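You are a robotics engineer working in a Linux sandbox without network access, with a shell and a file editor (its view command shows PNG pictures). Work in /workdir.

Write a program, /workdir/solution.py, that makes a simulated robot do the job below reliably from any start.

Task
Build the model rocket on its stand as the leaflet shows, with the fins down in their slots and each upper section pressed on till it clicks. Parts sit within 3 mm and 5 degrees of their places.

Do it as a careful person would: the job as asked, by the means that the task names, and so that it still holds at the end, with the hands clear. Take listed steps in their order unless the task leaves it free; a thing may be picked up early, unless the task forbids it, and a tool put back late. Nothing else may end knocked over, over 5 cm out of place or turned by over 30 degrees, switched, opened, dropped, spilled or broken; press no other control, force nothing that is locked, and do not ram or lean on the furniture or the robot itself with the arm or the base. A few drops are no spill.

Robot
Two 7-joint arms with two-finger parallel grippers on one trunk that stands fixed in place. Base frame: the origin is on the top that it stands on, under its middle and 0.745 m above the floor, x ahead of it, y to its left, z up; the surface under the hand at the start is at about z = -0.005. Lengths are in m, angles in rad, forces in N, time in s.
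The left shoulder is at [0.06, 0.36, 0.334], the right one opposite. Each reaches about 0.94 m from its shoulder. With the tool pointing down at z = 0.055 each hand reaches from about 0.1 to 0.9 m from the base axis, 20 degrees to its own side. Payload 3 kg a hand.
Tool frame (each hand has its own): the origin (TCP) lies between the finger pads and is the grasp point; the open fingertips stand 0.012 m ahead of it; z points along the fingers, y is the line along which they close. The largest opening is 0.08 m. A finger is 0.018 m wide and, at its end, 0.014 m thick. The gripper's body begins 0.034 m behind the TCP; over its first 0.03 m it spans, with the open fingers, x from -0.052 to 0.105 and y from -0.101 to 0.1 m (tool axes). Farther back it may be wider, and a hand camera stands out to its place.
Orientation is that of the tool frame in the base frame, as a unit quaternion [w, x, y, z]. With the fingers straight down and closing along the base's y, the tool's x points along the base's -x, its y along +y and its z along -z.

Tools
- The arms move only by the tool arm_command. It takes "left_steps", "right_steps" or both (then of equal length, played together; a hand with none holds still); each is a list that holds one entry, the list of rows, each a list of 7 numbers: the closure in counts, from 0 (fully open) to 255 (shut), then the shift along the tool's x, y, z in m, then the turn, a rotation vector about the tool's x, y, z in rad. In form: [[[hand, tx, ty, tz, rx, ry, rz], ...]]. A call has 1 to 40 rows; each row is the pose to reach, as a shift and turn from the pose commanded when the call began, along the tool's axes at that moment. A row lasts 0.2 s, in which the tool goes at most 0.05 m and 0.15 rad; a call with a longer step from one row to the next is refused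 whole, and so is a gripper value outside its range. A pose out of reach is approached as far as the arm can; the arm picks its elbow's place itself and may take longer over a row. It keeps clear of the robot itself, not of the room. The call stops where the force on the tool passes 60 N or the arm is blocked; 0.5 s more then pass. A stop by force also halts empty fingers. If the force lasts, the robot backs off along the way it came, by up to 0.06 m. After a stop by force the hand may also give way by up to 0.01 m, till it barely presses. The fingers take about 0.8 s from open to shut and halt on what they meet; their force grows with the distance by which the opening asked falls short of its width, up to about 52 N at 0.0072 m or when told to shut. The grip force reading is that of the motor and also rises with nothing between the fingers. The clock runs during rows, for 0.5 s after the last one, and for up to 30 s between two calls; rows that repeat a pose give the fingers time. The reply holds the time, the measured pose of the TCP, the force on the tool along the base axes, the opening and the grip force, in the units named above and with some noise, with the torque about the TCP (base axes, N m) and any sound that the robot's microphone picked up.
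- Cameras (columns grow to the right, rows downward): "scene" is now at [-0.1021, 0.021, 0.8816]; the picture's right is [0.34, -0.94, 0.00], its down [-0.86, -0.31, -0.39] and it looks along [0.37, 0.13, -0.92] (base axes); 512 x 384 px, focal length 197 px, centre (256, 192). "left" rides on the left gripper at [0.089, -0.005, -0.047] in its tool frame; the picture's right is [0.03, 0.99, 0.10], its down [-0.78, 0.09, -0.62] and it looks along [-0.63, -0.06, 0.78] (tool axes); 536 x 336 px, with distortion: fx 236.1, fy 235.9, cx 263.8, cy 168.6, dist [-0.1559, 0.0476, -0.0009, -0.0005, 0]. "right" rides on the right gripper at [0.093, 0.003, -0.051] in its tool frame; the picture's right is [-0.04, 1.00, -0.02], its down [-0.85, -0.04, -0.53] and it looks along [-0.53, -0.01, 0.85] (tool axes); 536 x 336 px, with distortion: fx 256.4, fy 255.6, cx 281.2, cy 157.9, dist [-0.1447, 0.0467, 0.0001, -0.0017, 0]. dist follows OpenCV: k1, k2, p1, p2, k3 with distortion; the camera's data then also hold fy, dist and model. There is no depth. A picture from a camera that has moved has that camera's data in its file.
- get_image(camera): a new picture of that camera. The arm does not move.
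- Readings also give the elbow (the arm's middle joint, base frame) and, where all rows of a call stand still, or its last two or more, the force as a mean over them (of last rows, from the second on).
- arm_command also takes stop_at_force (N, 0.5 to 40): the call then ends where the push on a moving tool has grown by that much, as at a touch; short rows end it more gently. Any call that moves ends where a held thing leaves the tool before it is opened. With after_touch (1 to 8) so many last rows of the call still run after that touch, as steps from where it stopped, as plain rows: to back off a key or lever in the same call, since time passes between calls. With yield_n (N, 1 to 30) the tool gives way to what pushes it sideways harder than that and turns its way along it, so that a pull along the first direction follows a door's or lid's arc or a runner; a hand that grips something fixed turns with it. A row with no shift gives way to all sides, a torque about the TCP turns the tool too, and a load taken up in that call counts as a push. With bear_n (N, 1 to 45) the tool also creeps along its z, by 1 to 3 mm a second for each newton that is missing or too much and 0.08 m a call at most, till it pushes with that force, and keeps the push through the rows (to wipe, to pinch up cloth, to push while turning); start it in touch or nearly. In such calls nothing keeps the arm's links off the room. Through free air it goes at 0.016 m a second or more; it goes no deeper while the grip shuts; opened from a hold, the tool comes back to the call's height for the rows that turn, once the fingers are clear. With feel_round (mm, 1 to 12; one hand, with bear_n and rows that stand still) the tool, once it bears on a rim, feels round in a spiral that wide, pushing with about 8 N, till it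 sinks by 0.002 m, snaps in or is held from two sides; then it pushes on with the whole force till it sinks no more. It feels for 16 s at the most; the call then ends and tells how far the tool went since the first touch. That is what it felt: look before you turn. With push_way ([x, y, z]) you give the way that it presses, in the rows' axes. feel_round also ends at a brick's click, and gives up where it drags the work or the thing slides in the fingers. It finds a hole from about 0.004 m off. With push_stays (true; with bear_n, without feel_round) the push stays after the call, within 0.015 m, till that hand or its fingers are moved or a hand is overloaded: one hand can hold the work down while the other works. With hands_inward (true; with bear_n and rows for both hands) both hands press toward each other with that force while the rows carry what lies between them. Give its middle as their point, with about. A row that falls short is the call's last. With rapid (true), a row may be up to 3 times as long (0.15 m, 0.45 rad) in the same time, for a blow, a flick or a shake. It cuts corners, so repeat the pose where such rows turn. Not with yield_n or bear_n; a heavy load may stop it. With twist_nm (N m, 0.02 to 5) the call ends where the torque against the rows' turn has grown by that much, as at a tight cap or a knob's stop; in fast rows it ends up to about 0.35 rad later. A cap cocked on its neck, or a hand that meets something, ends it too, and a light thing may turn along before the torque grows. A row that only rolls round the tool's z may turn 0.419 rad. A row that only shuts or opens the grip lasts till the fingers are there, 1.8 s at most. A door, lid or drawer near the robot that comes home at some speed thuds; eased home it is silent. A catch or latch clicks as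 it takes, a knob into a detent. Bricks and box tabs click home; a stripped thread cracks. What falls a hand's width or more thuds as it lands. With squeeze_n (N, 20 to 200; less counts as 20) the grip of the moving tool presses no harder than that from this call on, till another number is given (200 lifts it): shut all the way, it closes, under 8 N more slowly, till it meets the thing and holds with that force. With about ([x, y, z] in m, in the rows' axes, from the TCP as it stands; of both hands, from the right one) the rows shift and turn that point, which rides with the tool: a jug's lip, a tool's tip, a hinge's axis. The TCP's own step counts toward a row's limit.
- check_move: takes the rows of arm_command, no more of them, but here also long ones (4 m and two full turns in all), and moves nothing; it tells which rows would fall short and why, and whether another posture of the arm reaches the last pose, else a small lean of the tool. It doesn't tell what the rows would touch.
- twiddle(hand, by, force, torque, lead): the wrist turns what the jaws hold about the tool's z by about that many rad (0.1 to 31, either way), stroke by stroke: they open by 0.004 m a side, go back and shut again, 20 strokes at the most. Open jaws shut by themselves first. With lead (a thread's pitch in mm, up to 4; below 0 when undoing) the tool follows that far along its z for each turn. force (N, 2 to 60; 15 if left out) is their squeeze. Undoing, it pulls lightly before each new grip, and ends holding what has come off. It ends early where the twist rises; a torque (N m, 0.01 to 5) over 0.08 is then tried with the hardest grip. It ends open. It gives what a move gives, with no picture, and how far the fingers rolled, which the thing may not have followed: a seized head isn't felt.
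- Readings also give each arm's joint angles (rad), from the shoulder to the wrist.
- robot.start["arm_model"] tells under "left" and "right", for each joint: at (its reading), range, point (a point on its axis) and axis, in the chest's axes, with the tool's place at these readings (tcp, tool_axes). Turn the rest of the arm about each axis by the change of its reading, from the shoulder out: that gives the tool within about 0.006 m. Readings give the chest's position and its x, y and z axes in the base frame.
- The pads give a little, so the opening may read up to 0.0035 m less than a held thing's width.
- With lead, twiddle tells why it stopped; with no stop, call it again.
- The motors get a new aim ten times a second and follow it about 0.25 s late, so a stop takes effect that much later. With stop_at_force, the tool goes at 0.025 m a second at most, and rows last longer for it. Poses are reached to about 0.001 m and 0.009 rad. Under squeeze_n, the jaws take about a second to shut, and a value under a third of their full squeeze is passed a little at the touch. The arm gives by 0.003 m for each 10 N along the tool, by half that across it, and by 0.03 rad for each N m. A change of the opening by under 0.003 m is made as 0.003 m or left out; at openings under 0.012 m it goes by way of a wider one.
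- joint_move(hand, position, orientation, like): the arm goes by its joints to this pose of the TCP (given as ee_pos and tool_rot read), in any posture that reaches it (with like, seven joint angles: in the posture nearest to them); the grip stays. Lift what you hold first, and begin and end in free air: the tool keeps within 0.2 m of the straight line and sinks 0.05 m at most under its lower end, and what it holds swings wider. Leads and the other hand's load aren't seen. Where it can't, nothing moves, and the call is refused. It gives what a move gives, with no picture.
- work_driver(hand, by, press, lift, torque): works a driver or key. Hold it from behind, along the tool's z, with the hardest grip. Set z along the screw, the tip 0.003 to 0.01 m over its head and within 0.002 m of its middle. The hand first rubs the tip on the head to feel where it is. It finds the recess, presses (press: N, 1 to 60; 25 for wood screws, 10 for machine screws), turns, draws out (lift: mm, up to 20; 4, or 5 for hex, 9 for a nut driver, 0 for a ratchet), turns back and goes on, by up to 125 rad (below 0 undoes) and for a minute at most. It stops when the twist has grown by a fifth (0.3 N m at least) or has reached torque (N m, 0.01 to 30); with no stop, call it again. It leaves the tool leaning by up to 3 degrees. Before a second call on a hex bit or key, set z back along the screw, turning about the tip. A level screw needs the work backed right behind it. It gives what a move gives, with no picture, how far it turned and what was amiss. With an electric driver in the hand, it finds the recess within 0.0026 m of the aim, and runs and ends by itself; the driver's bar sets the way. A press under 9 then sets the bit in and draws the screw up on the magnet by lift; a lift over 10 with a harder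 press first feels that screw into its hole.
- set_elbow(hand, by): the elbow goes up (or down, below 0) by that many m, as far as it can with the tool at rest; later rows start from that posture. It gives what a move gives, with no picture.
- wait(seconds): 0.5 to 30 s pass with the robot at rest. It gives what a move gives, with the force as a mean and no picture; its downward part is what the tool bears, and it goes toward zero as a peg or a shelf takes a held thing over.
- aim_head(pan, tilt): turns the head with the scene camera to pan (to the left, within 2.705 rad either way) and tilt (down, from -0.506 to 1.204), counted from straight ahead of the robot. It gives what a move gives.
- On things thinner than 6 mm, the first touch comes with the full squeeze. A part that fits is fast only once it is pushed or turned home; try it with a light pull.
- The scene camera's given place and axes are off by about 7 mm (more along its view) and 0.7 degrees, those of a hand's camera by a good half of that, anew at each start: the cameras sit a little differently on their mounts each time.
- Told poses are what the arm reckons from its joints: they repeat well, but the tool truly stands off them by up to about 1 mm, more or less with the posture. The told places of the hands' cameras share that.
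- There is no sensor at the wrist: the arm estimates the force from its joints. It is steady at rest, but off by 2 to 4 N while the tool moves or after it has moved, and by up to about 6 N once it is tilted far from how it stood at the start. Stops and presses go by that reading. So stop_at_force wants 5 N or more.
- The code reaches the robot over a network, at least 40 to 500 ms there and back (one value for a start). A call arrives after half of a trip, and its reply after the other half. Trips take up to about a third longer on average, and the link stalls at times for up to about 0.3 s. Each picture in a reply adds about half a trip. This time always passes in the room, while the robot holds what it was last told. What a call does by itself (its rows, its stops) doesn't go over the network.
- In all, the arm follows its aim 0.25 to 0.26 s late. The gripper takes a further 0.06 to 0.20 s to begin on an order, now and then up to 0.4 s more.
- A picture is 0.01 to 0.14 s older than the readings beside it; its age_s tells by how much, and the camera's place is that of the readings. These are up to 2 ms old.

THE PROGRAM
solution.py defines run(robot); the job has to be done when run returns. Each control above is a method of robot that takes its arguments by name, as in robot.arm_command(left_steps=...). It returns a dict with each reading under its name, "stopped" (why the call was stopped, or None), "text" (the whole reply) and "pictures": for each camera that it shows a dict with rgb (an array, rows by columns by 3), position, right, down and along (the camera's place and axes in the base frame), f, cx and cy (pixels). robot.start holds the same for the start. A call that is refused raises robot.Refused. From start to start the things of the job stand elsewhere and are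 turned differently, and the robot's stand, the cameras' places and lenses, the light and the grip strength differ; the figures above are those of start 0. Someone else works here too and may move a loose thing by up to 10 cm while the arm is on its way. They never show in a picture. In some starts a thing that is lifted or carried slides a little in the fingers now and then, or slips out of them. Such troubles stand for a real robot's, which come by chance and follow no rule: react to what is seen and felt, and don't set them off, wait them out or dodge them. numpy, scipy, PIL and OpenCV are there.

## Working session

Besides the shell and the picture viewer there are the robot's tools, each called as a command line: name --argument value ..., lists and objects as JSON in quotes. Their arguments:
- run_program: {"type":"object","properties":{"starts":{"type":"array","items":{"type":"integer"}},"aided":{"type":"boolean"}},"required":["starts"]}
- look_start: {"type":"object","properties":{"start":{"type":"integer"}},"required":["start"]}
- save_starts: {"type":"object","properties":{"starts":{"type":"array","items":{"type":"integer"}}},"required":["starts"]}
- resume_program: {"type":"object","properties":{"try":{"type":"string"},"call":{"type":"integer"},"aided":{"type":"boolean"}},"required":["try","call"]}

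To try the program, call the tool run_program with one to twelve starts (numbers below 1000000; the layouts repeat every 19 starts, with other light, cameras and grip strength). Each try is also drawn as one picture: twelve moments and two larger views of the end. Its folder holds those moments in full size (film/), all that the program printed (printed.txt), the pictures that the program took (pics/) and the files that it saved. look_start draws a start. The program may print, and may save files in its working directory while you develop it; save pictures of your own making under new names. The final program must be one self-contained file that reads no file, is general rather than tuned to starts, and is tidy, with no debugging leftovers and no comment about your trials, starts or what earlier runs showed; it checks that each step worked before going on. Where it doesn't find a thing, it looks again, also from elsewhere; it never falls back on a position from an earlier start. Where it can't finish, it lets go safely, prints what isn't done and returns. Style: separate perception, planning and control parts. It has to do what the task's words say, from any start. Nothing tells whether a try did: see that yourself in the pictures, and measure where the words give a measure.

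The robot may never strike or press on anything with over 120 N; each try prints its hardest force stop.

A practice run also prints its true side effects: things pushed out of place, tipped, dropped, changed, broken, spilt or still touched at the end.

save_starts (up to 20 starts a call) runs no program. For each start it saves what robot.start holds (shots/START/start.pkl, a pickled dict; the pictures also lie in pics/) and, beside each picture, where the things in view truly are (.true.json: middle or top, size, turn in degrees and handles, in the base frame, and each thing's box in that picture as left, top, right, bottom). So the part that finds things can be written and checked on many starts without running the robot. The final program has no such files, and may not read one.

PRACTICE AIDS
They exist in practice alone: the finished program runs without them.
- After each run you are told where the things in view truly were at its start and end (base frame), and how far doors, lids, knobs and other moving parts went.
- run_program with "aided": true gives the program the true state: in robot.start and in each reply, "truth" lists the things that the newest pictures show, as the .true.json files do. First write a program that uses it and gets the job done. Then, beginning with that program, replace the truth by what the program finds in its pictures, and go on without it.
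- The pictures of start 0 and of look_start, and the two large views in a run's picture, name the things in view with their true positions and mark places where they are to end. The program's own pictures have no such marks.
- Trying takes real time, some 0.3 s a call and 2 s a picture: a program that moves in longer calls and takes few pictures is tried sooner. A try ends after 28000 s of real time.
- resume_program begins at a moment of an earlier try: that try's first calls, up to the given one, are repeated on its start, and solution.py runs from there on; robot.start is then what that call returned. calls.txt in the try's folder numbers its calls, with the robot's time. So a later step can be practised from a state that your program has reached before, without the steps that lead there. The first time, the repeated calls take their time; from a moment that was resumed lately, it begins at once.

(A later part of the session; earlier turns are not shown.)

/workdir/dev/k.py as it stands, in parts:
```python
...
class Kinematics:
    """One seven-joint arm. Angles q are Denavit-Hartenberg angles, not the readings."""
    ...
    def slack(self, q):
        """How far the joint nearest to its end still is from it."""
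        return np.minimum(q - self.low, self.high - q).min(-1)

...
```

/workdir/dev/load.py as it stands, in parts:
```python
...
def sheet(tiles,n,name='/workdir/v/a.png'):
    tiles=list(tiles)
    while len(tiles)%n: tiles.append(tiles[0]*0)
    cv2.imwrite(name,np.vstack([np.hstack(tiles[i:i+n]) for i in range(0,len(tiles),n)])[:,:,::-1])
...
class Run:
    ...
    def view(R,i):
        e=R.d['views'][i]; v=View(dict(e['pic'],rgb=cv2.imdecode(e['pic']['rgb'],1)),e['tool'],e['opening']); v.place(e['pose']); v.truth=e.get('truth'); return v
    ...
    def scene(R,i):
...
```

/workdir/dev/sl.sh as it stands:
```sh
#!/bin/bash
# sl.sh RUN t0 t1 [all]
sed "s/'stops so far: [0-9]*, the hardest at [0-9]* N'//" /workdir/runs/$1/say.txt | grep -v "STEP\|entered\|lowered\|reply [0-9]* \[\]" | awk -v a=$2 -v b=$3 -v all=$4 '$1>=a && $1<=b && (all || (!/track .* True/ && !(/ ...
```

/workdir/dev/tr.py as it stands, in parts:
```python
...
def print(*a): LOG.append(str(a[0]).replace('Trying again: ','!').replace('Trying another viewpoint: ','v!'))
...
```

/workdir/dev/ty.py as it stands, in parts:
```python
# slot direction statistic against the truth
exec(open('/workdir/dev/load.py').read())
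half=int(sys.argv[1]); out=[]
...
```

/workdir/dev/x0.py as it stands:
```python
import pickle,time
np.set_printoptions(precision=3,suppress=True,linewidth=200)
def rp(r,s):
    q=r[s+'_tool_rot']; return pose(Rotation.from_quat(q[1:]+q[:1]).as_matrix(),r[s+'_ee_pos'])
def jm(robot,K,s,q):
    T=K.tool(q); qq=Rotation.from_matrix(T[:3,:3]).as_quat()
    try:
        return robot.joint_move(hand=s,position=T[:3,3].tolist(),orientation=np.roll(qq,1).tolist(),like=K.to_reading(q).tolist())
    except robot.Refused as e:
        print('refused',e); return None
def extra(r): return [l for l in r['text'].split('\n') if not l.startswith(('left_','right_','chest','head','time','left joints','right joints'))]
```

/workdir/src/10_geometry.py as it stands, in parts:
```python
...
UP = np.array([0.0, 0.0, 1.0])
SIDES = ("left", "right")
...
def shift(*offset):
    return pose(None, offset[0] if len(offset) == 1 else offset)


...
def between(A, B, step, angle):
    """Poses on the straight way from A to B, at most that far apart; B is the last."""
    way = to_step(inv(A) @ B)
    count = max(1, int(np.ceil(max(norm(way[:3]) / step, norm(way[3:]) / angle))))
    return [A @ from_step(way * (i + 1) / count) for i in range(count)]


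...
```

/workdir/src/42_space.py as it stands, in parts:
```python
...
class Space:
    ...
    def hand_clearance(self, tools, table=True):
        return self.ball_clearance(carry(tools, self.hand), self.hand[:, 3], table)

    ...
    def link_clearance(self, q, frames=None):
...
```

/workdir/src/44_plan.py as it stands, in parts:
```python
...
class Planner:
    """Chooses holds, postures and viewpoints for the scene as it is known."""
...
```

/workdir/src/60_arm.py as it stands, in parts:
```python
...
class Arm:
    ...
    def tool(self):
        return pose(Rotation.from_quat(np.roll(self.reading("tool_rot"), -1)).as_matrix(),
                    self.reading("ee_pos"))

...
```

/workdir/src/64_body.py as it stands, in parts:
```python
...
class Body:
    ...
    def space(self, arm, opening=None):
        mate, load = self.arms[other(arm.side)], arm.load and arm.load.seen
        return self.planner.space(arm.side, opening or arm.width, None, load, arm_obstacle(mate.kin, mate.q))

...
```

run_program --starts '[47,57,59,66]' --aided true

```text
start 47: the program ran to its end; ended at 657 s after 497 calls; force stops 0; side effects: none; picture: runs/030_start47/film.png
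truly, at the start (base frame, m): rocket stand middle [0.197, 0.113, 0.026], turned -106.0 degrees; fin can middle [0.085, -0.081, 0.02], turned -14.0 degrees; rocket fin middle [0.303, -0.129, 0.018], turned 41.0 degrees; rocket fin middle [0.335, -0.166, 0.018], turned 41.0 degrees; rocket fin middle [0.368, -0.2, 0.018], turned 43.0 degrees; body tube middle [0.392, 0.092, 0.012], turned 79.0 degrees; payload bay middle [0.237, 0.252, 0.01], turned 24.0 degrees; nose cone middle [0.283, -0.043, 0.005], turned -131.0 degrees; leaflet middle [0.468, 0.422, 0.117], turned 67.0 degrees; leaflet middle [0.608, 0.018, 0.117], turned -67.0 degrees; fin holder middle [0.336, -0.165, 0.0], turned -49.0 degrees; planet carrier middle [0.461, -0.367, 0.006], turned -70.0 degrees; leaflet middle [0.659, -0.425, 0.117], turned -74.0 degrees; ring gear middle [0.341, -0.413, 0.007], turned -77.0 degrees; flight camera middle [0.742, 0.417, 0.003], turned 35.0 degrees
truly, at the end (base frame, m): rocket stand middle [0.196, 0.113, 0.026], turned -106.0 degrees; fin can middle [0.196, 0.113, 0.05], turned -46.0 degrees; rocket fin middle [0.163, 0.122, 0.046], turned 164.0 degrees; rocket fin middle [0.204, 0.079, 0.046], turned -76.0 degrees; rocket fin middle [0.221, 0.137, 0.046], turned 45.0 degrees; body tube middle [0.196, 0.113, 0.113], turned -5.0 degrees; payload bay middle [0.196, 0.113, 0.176], turned -26.0 degrees; nose cone middle [0.196, 0.113, 0.226], turned -25.0 degrees
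t 657 cpu 71 calls 497 pics 71 pecks [0, 4, 4, 1, 0, 0, 0] grip 67
217 slid fin [1.3, -3.5, 3.8]
539 slid payload bay [1.0, 0.0, 120.0]
650 The rocket is built.

start 57: the program ran to its end; ended at 638 s after 471 calls; force stops 0; side effects: none; picture: runs/030_start57/film.png
truly, at the start (base frame, m): rocket stand middle [0.243, 0.085, 0.029], turned -100.0 degrees; fin can middle [0.314, 0.251, 0.023], turned 119.0 degrees; rocket fin middle [0.368, -0.014, 0.021], turned -15.0 degrees; rocket fin middle [0.355, -0.062, 0.021], turned -15.0 degrees; body tube middle [0.107, 0.194, 0.015], turned -9.0 degrees; payload bay middle [0.369, 0.06, 0.013], turned -77.0 degrees; nose cone middle [0.371, 0.148, 0.008], turned 30.0 degrees; leaflet middle [0.559, -0.007, 0.117], turned -94.0 degrees; leaflet middle [0.568, 0.413, 0.117], turned 85.0 degrees; fin holder middle [0.356, -0.063, 0.003], turned -105.0 degrees; leaflet middle [0.479, -0.476, 0.117], turned -95.0 degrees; planet carrier middle [0.334, -0.424, 0.007], turned -124.0 degrees; flight camera middle [0.779, 0.348, 0.006], turned 16.0 degrees; stub antenna middle [0.797, 0.416, 0.012], turned 65.0 degrees; ring gear middle [0.195, -0.361, 0.009], turned -95.0 degrees; flight board middle [0.854, 0.292, 0.0], turned 109.0 degrees
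truly, at the end (base frame, m): rocket stand middle [0.243, 0.085, 0.029], turned -100.0 degrees; fin can middle [0.244, 0.085, 0.053], turned 121.0 degrees; rocket fin middle [0.275, 0.068, 0.05], turned -29.0 degrees; rocket fin middle [0.243, 0.12, 0.05], turned 91.0 degrees; rocket fin middle [0.214, 0.067, 0.05], turned -149.0 degrees; body tube middle [0.244, 0.085, 0.117], turned -30.0 degrees; payload bay middle [0.244, 0.085, 0.181], turned -20.0 degrees; nose cone middle [0.244, 0.085, 0.231], turned 59.0 degrees
t 638 cpu 74 calls 471 pics 70 pecks [0, 0, 2, 2, 0, 0, 0] grip 47
506 slid payload bay [0.7, -2.7, -62.7]
537 Trying again: nose cone is not where it was.
631 The rocket is built.

start 59: the program ran to its end; ended at 2380 s after 1339 calls; force stops 0; side effects: none; picture: runs/030_start59/film.png
truly, at the start (base frame, m): rocket stand middle [0.212, 0.236, 0.033], turned -12.0 degrees; fin can middle [0.292, -0.188, 0.026], turned -7.0 degrees; rocket fin middle [0.276, -0.252, 0.025], turned 37.0 degrees; rocket fin middle [0.307, -0.292, 0.025], turned 37.0 degrees; rocket fin middle [0.33, -0.338, 0.025], turned 39.0 degrees; body tube middle [0.421, 0.059, 0.018], turned -69.0 degrees; payload bay middle [0.304, -0.031, 0.016], turned -23.0 degrees; nose cone middle [0.226, -0.105, 0.012], turned -57.0 degrees; leaflet middle [0.604, 0.263, 0.122], turned 49.0 degrees; leaflet middle [0.623, -0.174, 0.122], turned -93.0 degrees; planet carrier middle [0.419, -0.477, 0.011], turned -140.0 degrees; leaflet middle [0.606, -0.613, 0.122], turned -109.0 degrees; fin holder middle [0.308, -0.291, 0.007], turned -53.0 degrees; stub antenna middle [0.83, 0.289, 0.014], turned 93.0 degrees; flight camera middle [0.877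, 0.191, 0.008], turned 101.0 degrees; ring gear middle [0.269, -0.553, 0.013], turned -39.0 degrees
truly, at the end (base frame, m): rocket stand middle [0.2, 0.296, 0.033], turned -10.0 degrees; fin can middle [0.495, -0.29, 0.026], turned 105.0 degrees; rocket fin middle [0.485, 0.055, 0.001], turned 170.0 degrees; rocket fin middle [0.504, -0.256, 0.023], turned 75.0 degrees; rocket fin middle [0.461, -0.299, 0.023], turned -165.0 degrees; body tube middle [0.421, 0.059, 0.018], turned -69.0 degrees; payload bay middle [0.297, -0.077, 0.016], turned -103.0 degrees; nose cone middle [0.226, -0.105, 0.012], turned -57.0 degrees
t 2380 cpu 363 calls 1338 pics 243 pecks [0, 0, 0, 0, 0, 0, 0, 0] grip 66
93 TRUE stand moved [-31.0, 44.0, 0.0]
296 turn_can
327 turn_can
356 TRUE stand moved [5.0, 2.0, 0.0]
430 turn_can
464 TRUE stand moved [6.0, 4.0, 0.0]
464 Trying again: stand is not where it was.
474 turn_can
499 TRUE stand moved [4.0, 5.0, 0.0]
499 Trying again: stand is not where it was.
509 turn_can
...
2360 Trying again: the hand has met something.
2362 nudge
2367 Trying again: the hand has met something.
2367 Not done: fin 1, body tube, payload bay, nose cone not fitted, as the fin could not be fitted.

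start 66: the program ran to its end; ended at 756 s after 460 calls; force stops 0; side effects: none; picture: runs/030_start66/film.png
truly, at the start (base frame, m): rocket stand middle [0.197, 0.113, 0.026], turned -106.0 degrees; fin can middle [0.085, -0.08, 0.02], turned -14.0 degrees; rocket fin middle [0.303, -0.129, 0.018], turned 41.0 degrees; rocket fin middle [0.368, -0.2, 0.018], turned 43.0 degrees; body tube middle [0.392, 0.092, 0.012], turned 79.0 degrees; payload bay middle [0.237, 0.252, 0.01], turned 24.0 degrees; nose cone middle [0.284, -0.042, 0.005], turned -131.0 degrees; leaflet middle [0.468, 0.422, 0.117], turned 67.0 degrees; leaflet middle [0.608, 0.018, 0.117], turned -67.0 degrees; leaflet middle [0.659, -0.425, 0.117], turned -74.0 degrees; fin holder middle [0.336, -0.165, 0.0], turned -49.0 degrees; planet carrier middle [0.461, -0.367, 0.006], turned -70.0 degrees; flight camera middle [0.742, 0.418, 0.003], turned 35.0 degrees; ring gear middle [0.341, -0.413, 0.007], turned -77.0 degrees; stub antenna middle [0.724, 0.557, 0.009], turned 152.0 degrees; deck plate middle [0.777, 0.042, 0.012], turned 172.0 degrees
truly, at the end (base frame, m): rocket stand middle [0.197, 0.113, 0.026], turned -106.0 degrees; fin can middle [0.197, 0.113, 0.05], turned -25.0 degrees; rocket fin middle [0.217, 0.085, 0.046], turned -55.0 degrees; rocket fin middle [0.163, 0.111, 0.046], turned -175.0 degrees; rocket fin middle [0.212, 0.145, 0.046], turned 65.0 degrees; body tube middle [0.197, 0.113, 0.113], turned -11.0 degrees; payload bay middle [0.197, 0.113, 0.176], turned -20.0 degrees; nose cone middle [0.197, 0.113, 0.226], turned -30.0 degrees
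t 756 cpu 140 calls 460 pics 83 pecks [0, 1, 1, 0, 0, 0, 0] grip 69
322 Trying again: fin 2 is not where it was.
475 Trying again: payload bay is not where it was.
749 The rocket is built.
```

```bash
cd /workdir && W=190 dev/sl.sh 030_start59 80 1100 | head -120
```

```text
  93.0    TRUE stand moved [0.212, 0.236, 0.033] [0.181, 0.28, 0.033]
 101.5 track 1 stand False [-0.0, 0.0, 0.0] [-0.0, -0.0, 0.0] clar -0.01 pts [388, 385, 388]
 106.0 survey 2 1 {'stand': [0.183, 0.279, 0.034]} missing []
 124.2 gauge [-0.001  0.954] -> -0.0015 0.9530 [0.182 0.279 0.033]
 124.2 --- reach call 65 fin can right lean -30 hold 0.9 cost 1.8 
 207.5 on_rocket 14 fin can ('like 1.07', [0.0, 0.2, 0.5])
 210.6 --- reach call 124 fin 3 right lean 28 hold 0.6 cost 5.2 
 295.7 on_rocket 24 fin 3 ('like 1.53', [0.1, 0.0, 0.2])
 295.7 --- turn_can call 181
 295.7 --- reach call 181 stand right lean -34 hold 0.6 cost 4.6 
 327.0 --- turn_can call 199
 327.0 --- reach call 199 stand right lean -34 hold 0.6 cost 1.1 
 356.1    TRUE stand moved [0.181, 0.28, 0.033] [0.186, 0.282, 0.033]
 356.1 --- reach call 218 fin 2 right lean 38 hold 2.4 cost 4.8 
 430.0 on_rocket 40 fin 2 ('like 1.50', [0.2, 0.0, -0.2])
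 430.0 --- turn_can call 264
 430.0 --- reach call 264 stand right lean -34 hold 0.6 cost 5.1 
 464.1    TRUE stand moved [0.186, 0.282, 0.033] [0.192, 0.286, 0.033]
 464.1 track 43 stand False [0.2, -0.0, -0.8] [0.1, 0.2, -0.0] clar 0.16 pts [348]
 464.1 >>> Trying again: stand is not where it was.
 473.7 survey 44 1 {'stand': [0.194, 0.286, 0.043]} missing []
 473.7 --- turn_can call 295
 473.7 --- reach call 295 stand right lean -34 hold 0.6 cost 3.5 
 499.2    TRUE stand moved [0.192, 0.286, 0.033] [0.196, 0.291, 0.033]
 499.2 track 47 stand False [-0.1, -0.1, -0.6] [0.1, -0.1, -0.0] clar 0.15 pts [350]
 499.2 >>> Trying again: stand is not where it was.
 508.8 survey 48 1 {'stand': [0.198, 0.292, 0.041]} missing []
 508.8 --- turn_can call 318
 508.8 --- reach call 318 stand right lean -52 hold 0.9 cost 3.2 
 542.0    TRUE stand moved [0.196, 0.291, 0.033] [0.2, 0.296, 0.033]
 542.0 --- reach call 338 fin 1 right lean 48 hold 2.6 cost 6.2 
 568.5 track 53 fin 1 False [0.0, 0.0, 0.0] [0.0, 0.0, 0.0] clar 0.40 pts [156, 146]
 568.5 >>> Trying again: fin 1 is not where it was.
 575.8    reply 358 ['heard: thud']
 591.5 survey 55 3 {'fin holder': [0.282, -0.314, 0.006], 'fin 1': [0.25, -0.274, 0.025]} missing []
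 591.5 --- reach call 371 fin 1 right lean 48 hold 2.6 cost 6.5 
 637.1 track 61 stand False [0.2, -0.0, -0.9] [0.0, 0.3, -0.0] clar 0.07 pts [312]
 639.5 >>> Looking again: stand is not where it was.
 647.5 survey 63 1 {} missing ['stand']
 665.2 survey 66 3 {} missing ['stand']
 698.2 survey 71 4 {} missing ['stand']
 712.5 survey 75 1 {} missing ['stand']
 728.5 survey 81 3 {} missing ['stand']
 742.3 survey 84 1 {'stand': [0.201, 0.296, 0.041]} missing []
 753.1 track 87 stand False [-0.0, -0.0, -0.1] [0.0, -0.0, -0.0] clar 0.08 pts [310]
 757.1 track 89 stand False [0.0, 0.0, 0.0] [0.0, 0.0, 0.0] clar 0.09 pts [310, 316]
 772.3 >>> Looking again: stand is not where it was.
 779.2 survey 91 1 {} missing ['stand']
 795.1 survey 94 3 {} missing ['stand']
 827.4 survey 99 4 {} missing ['stand']
 837.5 survey 103 1 {} missing ['stand']
 849.5 survey 109 3 {} missing ['stand']
 859.2 survey 112 1 {} missing ['stand']
 868.5    hop dev right [ 0.951  0.009 -0.072 -2.484 -0.538  2.734  0.949] [ 1.577  0.013 -0.694 -2.481 -0.526  2.729  0.94 ]
 869.9 survey 116 3 {'stand': [0.201, 0.296, 0.041]} missing []
 889.0 track 119 stand False [0.0, 0.0, 0.1] [-0.1, 0.1, -0.0] clar 0.07 pts [312]
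 893.0 track 121 stand False [0.0, 0.0, 0.0] [0.0, 0.0, 0.0] clar 0.08 pts [312, 315]
 907.8 >>> Looking again: stand is not where it was.
 918.2 survey 123 1 {} missing ['stand']
 940.2 survey 126 3 {} missing ['stand']
 969.4 survey 131 4 {} missing ['stand']
 983.9 survey 135 1 {} missing ['stand']
 996.2 survey 141 3 {} missing ['stand']
1008.9 survey 144 1 {'stand': [0.201, 0.296, 0.041]} missing []
1022.7 track 147 stand False [-0.0, 0.0, -0.1] [-0.0, -0.0, 0.0] clar 0.08 pts [316]
1026.5 track 149 stand False [0.0, 0.0, 0.0] [0.0, 0.0, -0.0] clar 0.09 pts [316, 316]
1041.2 >>> Trying again: stand is not where it was.
1041.2 --- put_down call 626
1065.8 survey 151 1 {} missing ['stand']
1092.0 survey 153 3 {} missing ['stand']
```

View /workdir/runs/030_start59/film.png

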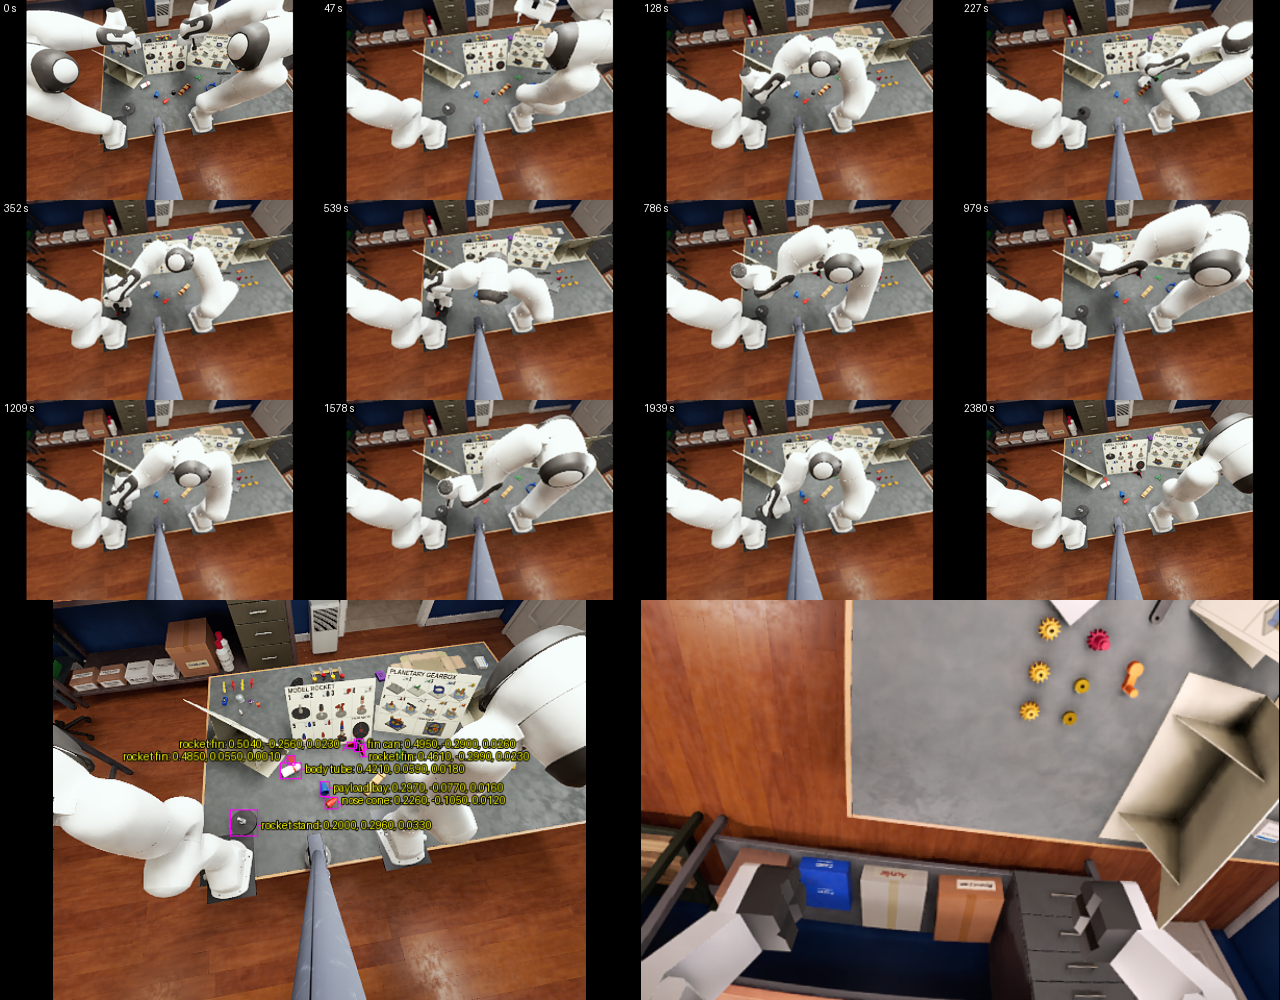

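```bash
cd /workdir && export OMP_NUM_THREADS=1 OPENBLAS_NUM_THREADS=1 && W=190 dev/sl.sh 030_start59 295 580 all | grep -v in_hand; sed -n 326,348p runs/030_start59/calls.txt | cut -c1-150 | paste -sd' '; cat > /tmp/a.py <<'E'
exec(open('/workdir/dev/load.py').read())
R=Run('030_start59'); T=[]
for j,v in enumerate(R.d['views']):
    if 300<v['t']<360 or 440<v['t']<570:
        im=R.view(j).rgb.copy(); cv2.putText(im,'%.0f'%v['t'],(5,25),0,.8,(255,255,0),2); T.append(cv2.resize(im,(402,252)))
sheet(T[:20],4)
E
python3 /tmp/a.py
```

```text
 295.7 track 23 stand True [0.7, 0.4, 0.3] [-0.3, -0.2, -0.6] clar 1.00 pts [319]
 295.7 on_rocket 24 fin 3 ('like 1.53', [0.1, 0.0, 0.2])
 295.7 --- turn_can call 181
 295.7 --- reach call 181 stand right lean -34 hold 0.6 cost 4.6 
 304.2 track 25 stand True [-0.5, 0.1, -0.2] [-0.1, 0.1, 0.1] clar 1.16 pts [355]
 310.9 track 26 stand True [0.1, -0.0, -0.0] [-0.1, 0.1, 0.1] clar 1.17 pts [355, 359]
 327.0 track 27 stand True [-0.2, -0.2, -0.2] [0.2, -0.4, 0.1] clar 1.06 pts [355]
 327.0 --- turn_can call 199
 327.0 --- reach call 199 stand right lean -34 hold 0.6 cost 1.1 
 333.7 track 28 stand True [0.1, 0.3, 0.1] [-0.1, 0.2, 0.1] clar 1.02 pts [329]
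 342.2 track 29 stand True [0.1, 0.0, -0.0] [-0.1, 0.0, -0.0] clar 1.02 pts [330, 327]
 356.1    TRUE stand moved [0.181, 0.28, 0.033] [0.186, 0.282, 0.033]
 356.1 track 30 stand True [4.6, 2.2, -0.0] [0.3, -0.1, -16.5] clar 0.95 pts [342]
 356.1 --- reach call 218 fin 2 right lean 38 hold 2.4 cost 4.8 
 367.7 track 31 fin 2 True [0.7, -0.2, 0.9] [0.0, 0.0, 0.0] clar 1.45 pts [135]
 372.3 track 32 fin 2 True [0.0, 0.0, 0.6] [0.0, 0.0, 0.0] clar 1.45 pts [135, 122]
 398.7 track 36 stand True [-0.1, -0.7, 0.5] [-0.1, 0.2, -4.7] clar 0.97 pts [291]
 402.4 track 38 stand True [-0.6, 0.1, -2.6] [-0.0, 0.2, -0.6] clar 1.04 pts [291, 295]
 414.6    stop {'speed': 0.01, 'stop_at_force': 8} [0.3, 0.4, 9.1] [-1.9 -0.9  0.3]
 430.0 track 39 stand True [1.5, 0.3, 2.4] [-0.1, -0.3, 4.6] clar 1.01 pts [313]
 430.0 on_rocket 40 fin 2 ('like 1.50', [0.2, 0.0, -0.2])
 430.0 --- turn_can call 264
 430.0 --- reach call 264 stand right lean -34 hold 0.6 cost 5.1 
 437.2 track 41 stand True [-0.2, 0.1, 0.4] [0.1, -0.1, 0.1] clar 1.09 pts [345]
 445.9 track 42 stand True [0.1, 0.2, -0.2] [-0.0, -0.1, -0.2] clar 1.10 pts [345, 353]
 464.1    TRUE stand moved [0.186, 0.282, 0.033] [0.192, 0.286, 0.033]
 464.1 track 43 stand False [0.2, -0.0, -0.8] [0.1, 0.2, -0.0] clar 0.16 pts [348]
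 464.1 >>> Trying again: stand is not where it was.
 473.7 survey 44 1 {'stand': [0.194, 0.286, 0.043]} missing []
 473.7 --- turn_can call 295
 473.7 --- reach call 295 stand right lean -34 hold 0.6 cost 3.5 
 480.3 track 45 stand True [-0.7, 0.9, -0.6] [-0.0, 0.0, 0.0] clar 1.13 pts [345]
 485.0 track 46 stand True [-0.0, -0.2, 0.0] [-0.0, 0.1, 0.0] clar 1.13 pts [345, 353]
 499.2    TRUE stand moved [0.192, 0.286, 0.033] [0.196, 0.291, 0.033]
 499.2 track 47 stand False [-0.1, -0.1, -0.6] [0.1, -0.1, -0.0] clar 0.15 pts [350]
 499.2 >>> Trying again: stand is not where it was.
 508.8 survey 48 1 {'stand': [0.198, 0.292, 0.041]} missing []
 508.8 --- turn_can call 318
 508.8 --- reach call 318 stand right lean -52 hold 0.9 cost 3.2 
 525.0 track 49 stand True [0.6, -0.2, 1.5] [0.1, 0.3, 0.3] clar 1.02 pts [356]
 529.6 track 50 stand True [-0.1, 0.1, -0.2] [-0.1, 0.0, -0.0] clar 1.07 pts [355, 271]
 542.0    TRUE stand moved [0.196, 0.291, 0.033] [0.2, 0.296, 0.033]
 542.0 track 51 stand True [2.9, 4.7, -0.2] [0.0, -0.4, 7.7] clar 0.80 pts [262]
 542.0 --- reach call 338 fin 1 right lean 48 hold 2.6 cost 6.2 
 560.1 track 52 fin 1 True [10.0, -0.0, -1.1] [-0.0, -0.0, 1.0] clar 0.78 pts [156]
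 568.5 track 53 fin 1 False [0.0, 0.0, 0.0] [0.0, 0.0, 0.0] clar 0.40 pts [156, 146]
 568.5 >>> Trying again: fin 1 is not where it was.
 575.8    reply 358 ['heard: thud']
326 523.1 s wait 327 523.4 s get_image 328 525.0 s wait 329 525.3 s get_image 330 528.3 s arm_command 331 529.6 s wait 332 530.0 s get_image 333 533.0 s arm_command 334 534.7 s arm_command 335 538.8 s arm_command 336 540.5 s arm_command 337 542.0 s wait 338 542.3 s get_image 339 545.7 s arm_command 340 547.4 s joint_move 341 549.9 s joint_move 342 554.3 s joint_move 343 554.8 s check_move 344 556.1 s wait 345 556.5 s get_image 346 558.0 s wait 347 558.5 s get_image 348 560.1 s wait
```

View /workdir/v/a.png

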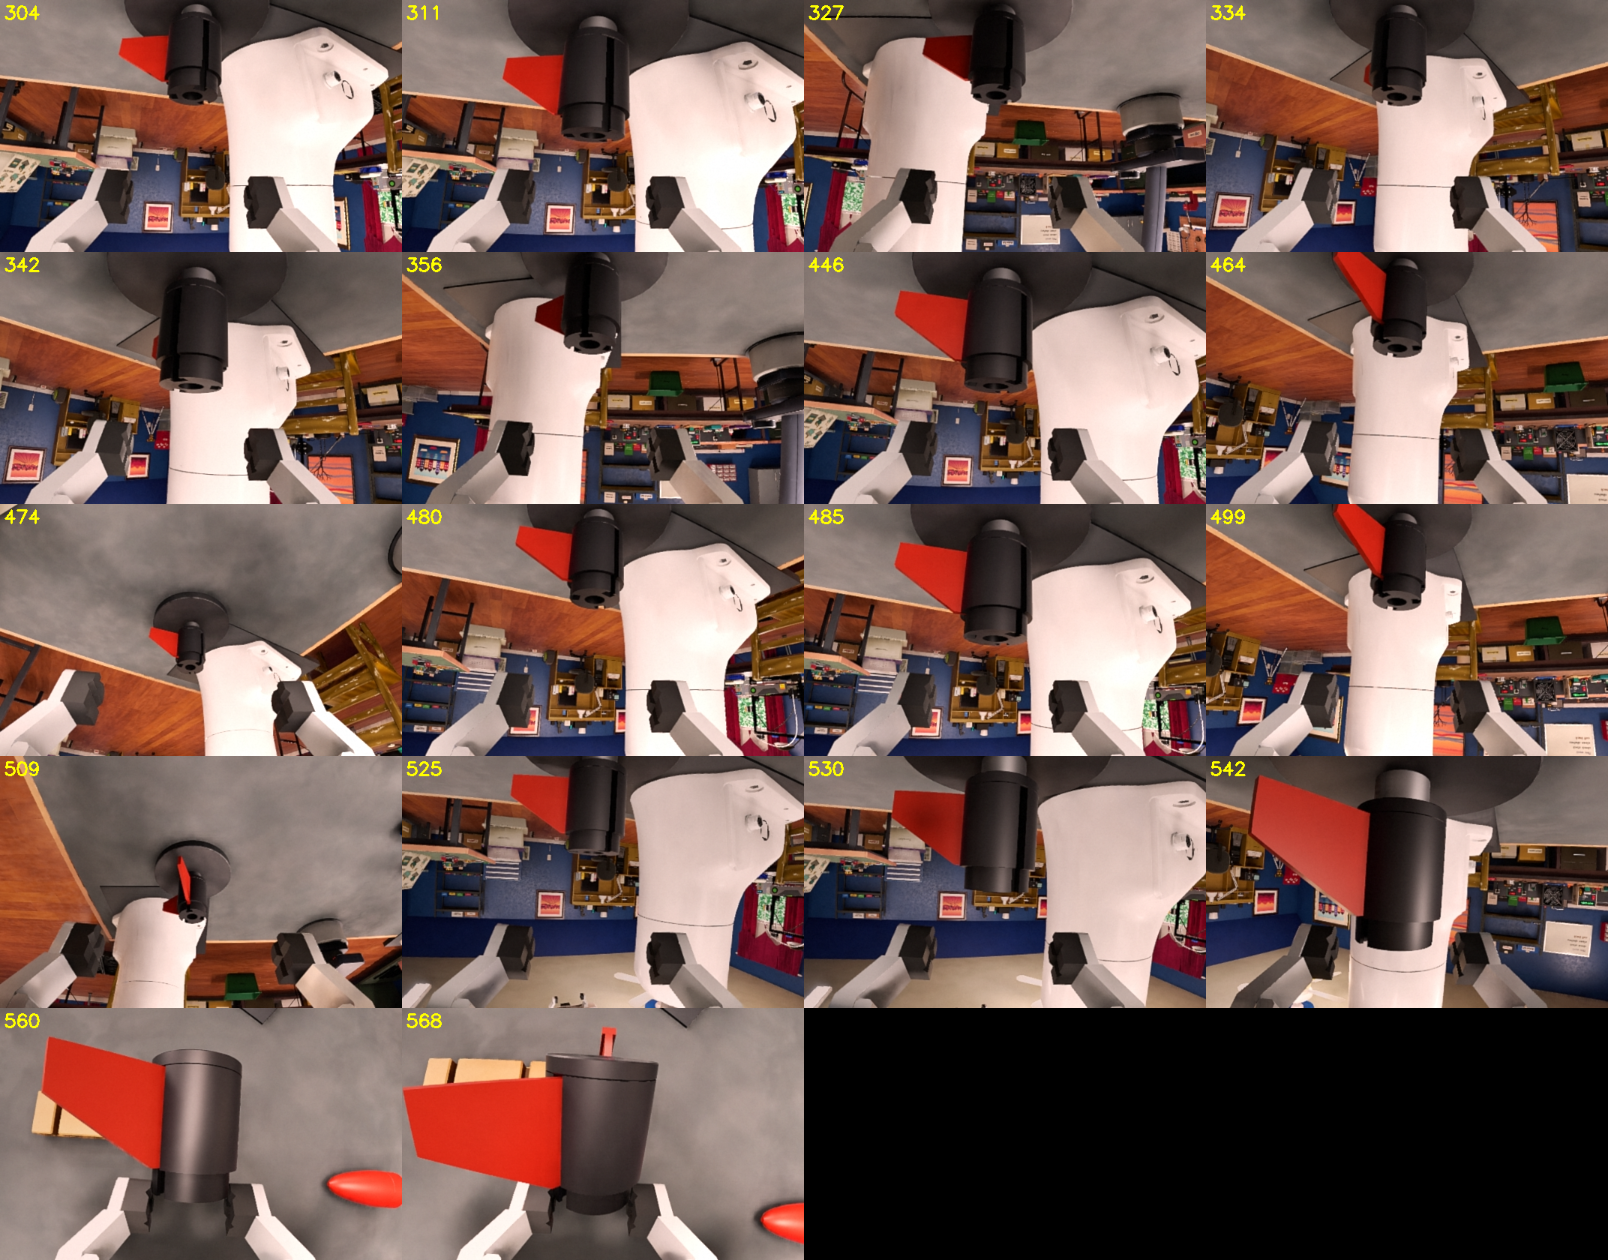

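```bash
cd /workdir && export OMP_NUM_THREADS=1 OPENBLAS_NUM_THREADS=1 && cat > /tmp/a.py <<'E'
exec(open('/workdir/dev/load.py').read())
np.set_printoptions(precision=3,suppress=True,linewidth=200)
R=Run('030_start59'); S=R.scene(51)
st=pickle.load(open('shots/0/start.pkl','rb')); K={s:Kinematics(st,s) for s in SIDES}; kin=K['right']
P=Planner(S,K); h=[h for h in R.d['hops'] if h[5]>543][0]; q=h[1]; T=kin.tool(q); sp=P.space('right',.052)
for way in (-T[:3,2],UP):
    Q=np.array(list(itertools.accumulate(between(T,shift(way*.075)@T,.015,1), kin.follow, initial=q)))
    print(sp.link_clearance(Q),sp.hand_clearance(kin.tool(Q)),kin.slack(Q))
E
python3 /tmp/a.py; grep -n "arm.grip\|giver.grip\|taker.grip" src/*.py
```

```text
[ 0.001 -0.01  -0.021 -0.027 -0.025 -0.023] [0.005 0.011 0.023 0.035 0.04  0.04 ] [0.976 0.996 1.016 1.035 1.053 1.07 ]
[0.001 0.001 0.001 0.001 0.01  0.021 0.031] [0.005 0.008 0.019 0.031 0.04  0.04  0.04 ] [0.976 1.001 1.026 1.05  1.074 1.098 1.12 ]
src/64_body.py:94:                arm.grip(0.0 if arm.load else arm.FULL_OPENING)
src/70_job.py:119:        arm.grip(station.hold.opening)
src/70_job.py:143:        arm.grip(0.0)
src/70_job.py:145:            arm.grip(hold.opening)
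src/70_job.py:172:        taker.grip(taking.hold.opening)
src/70_job.py:178:        giver.grip(hold.opening)
src/70_job.py:238:        arm.grip(load.hold.opening)
src/70_job.py:255:            arm.grip(0.0)
src/70_job.py:258:        arm.grip(station.hold.opening)
src/70_job.py:268:        arm.grip(0.0)
src/70_job.py:279:        arm.grip(0.0)
src/70_job.py:281:        arm.grip(station.hold.opening)
src/70_job.py:293:        arm.grip(station.hold.opening)
```

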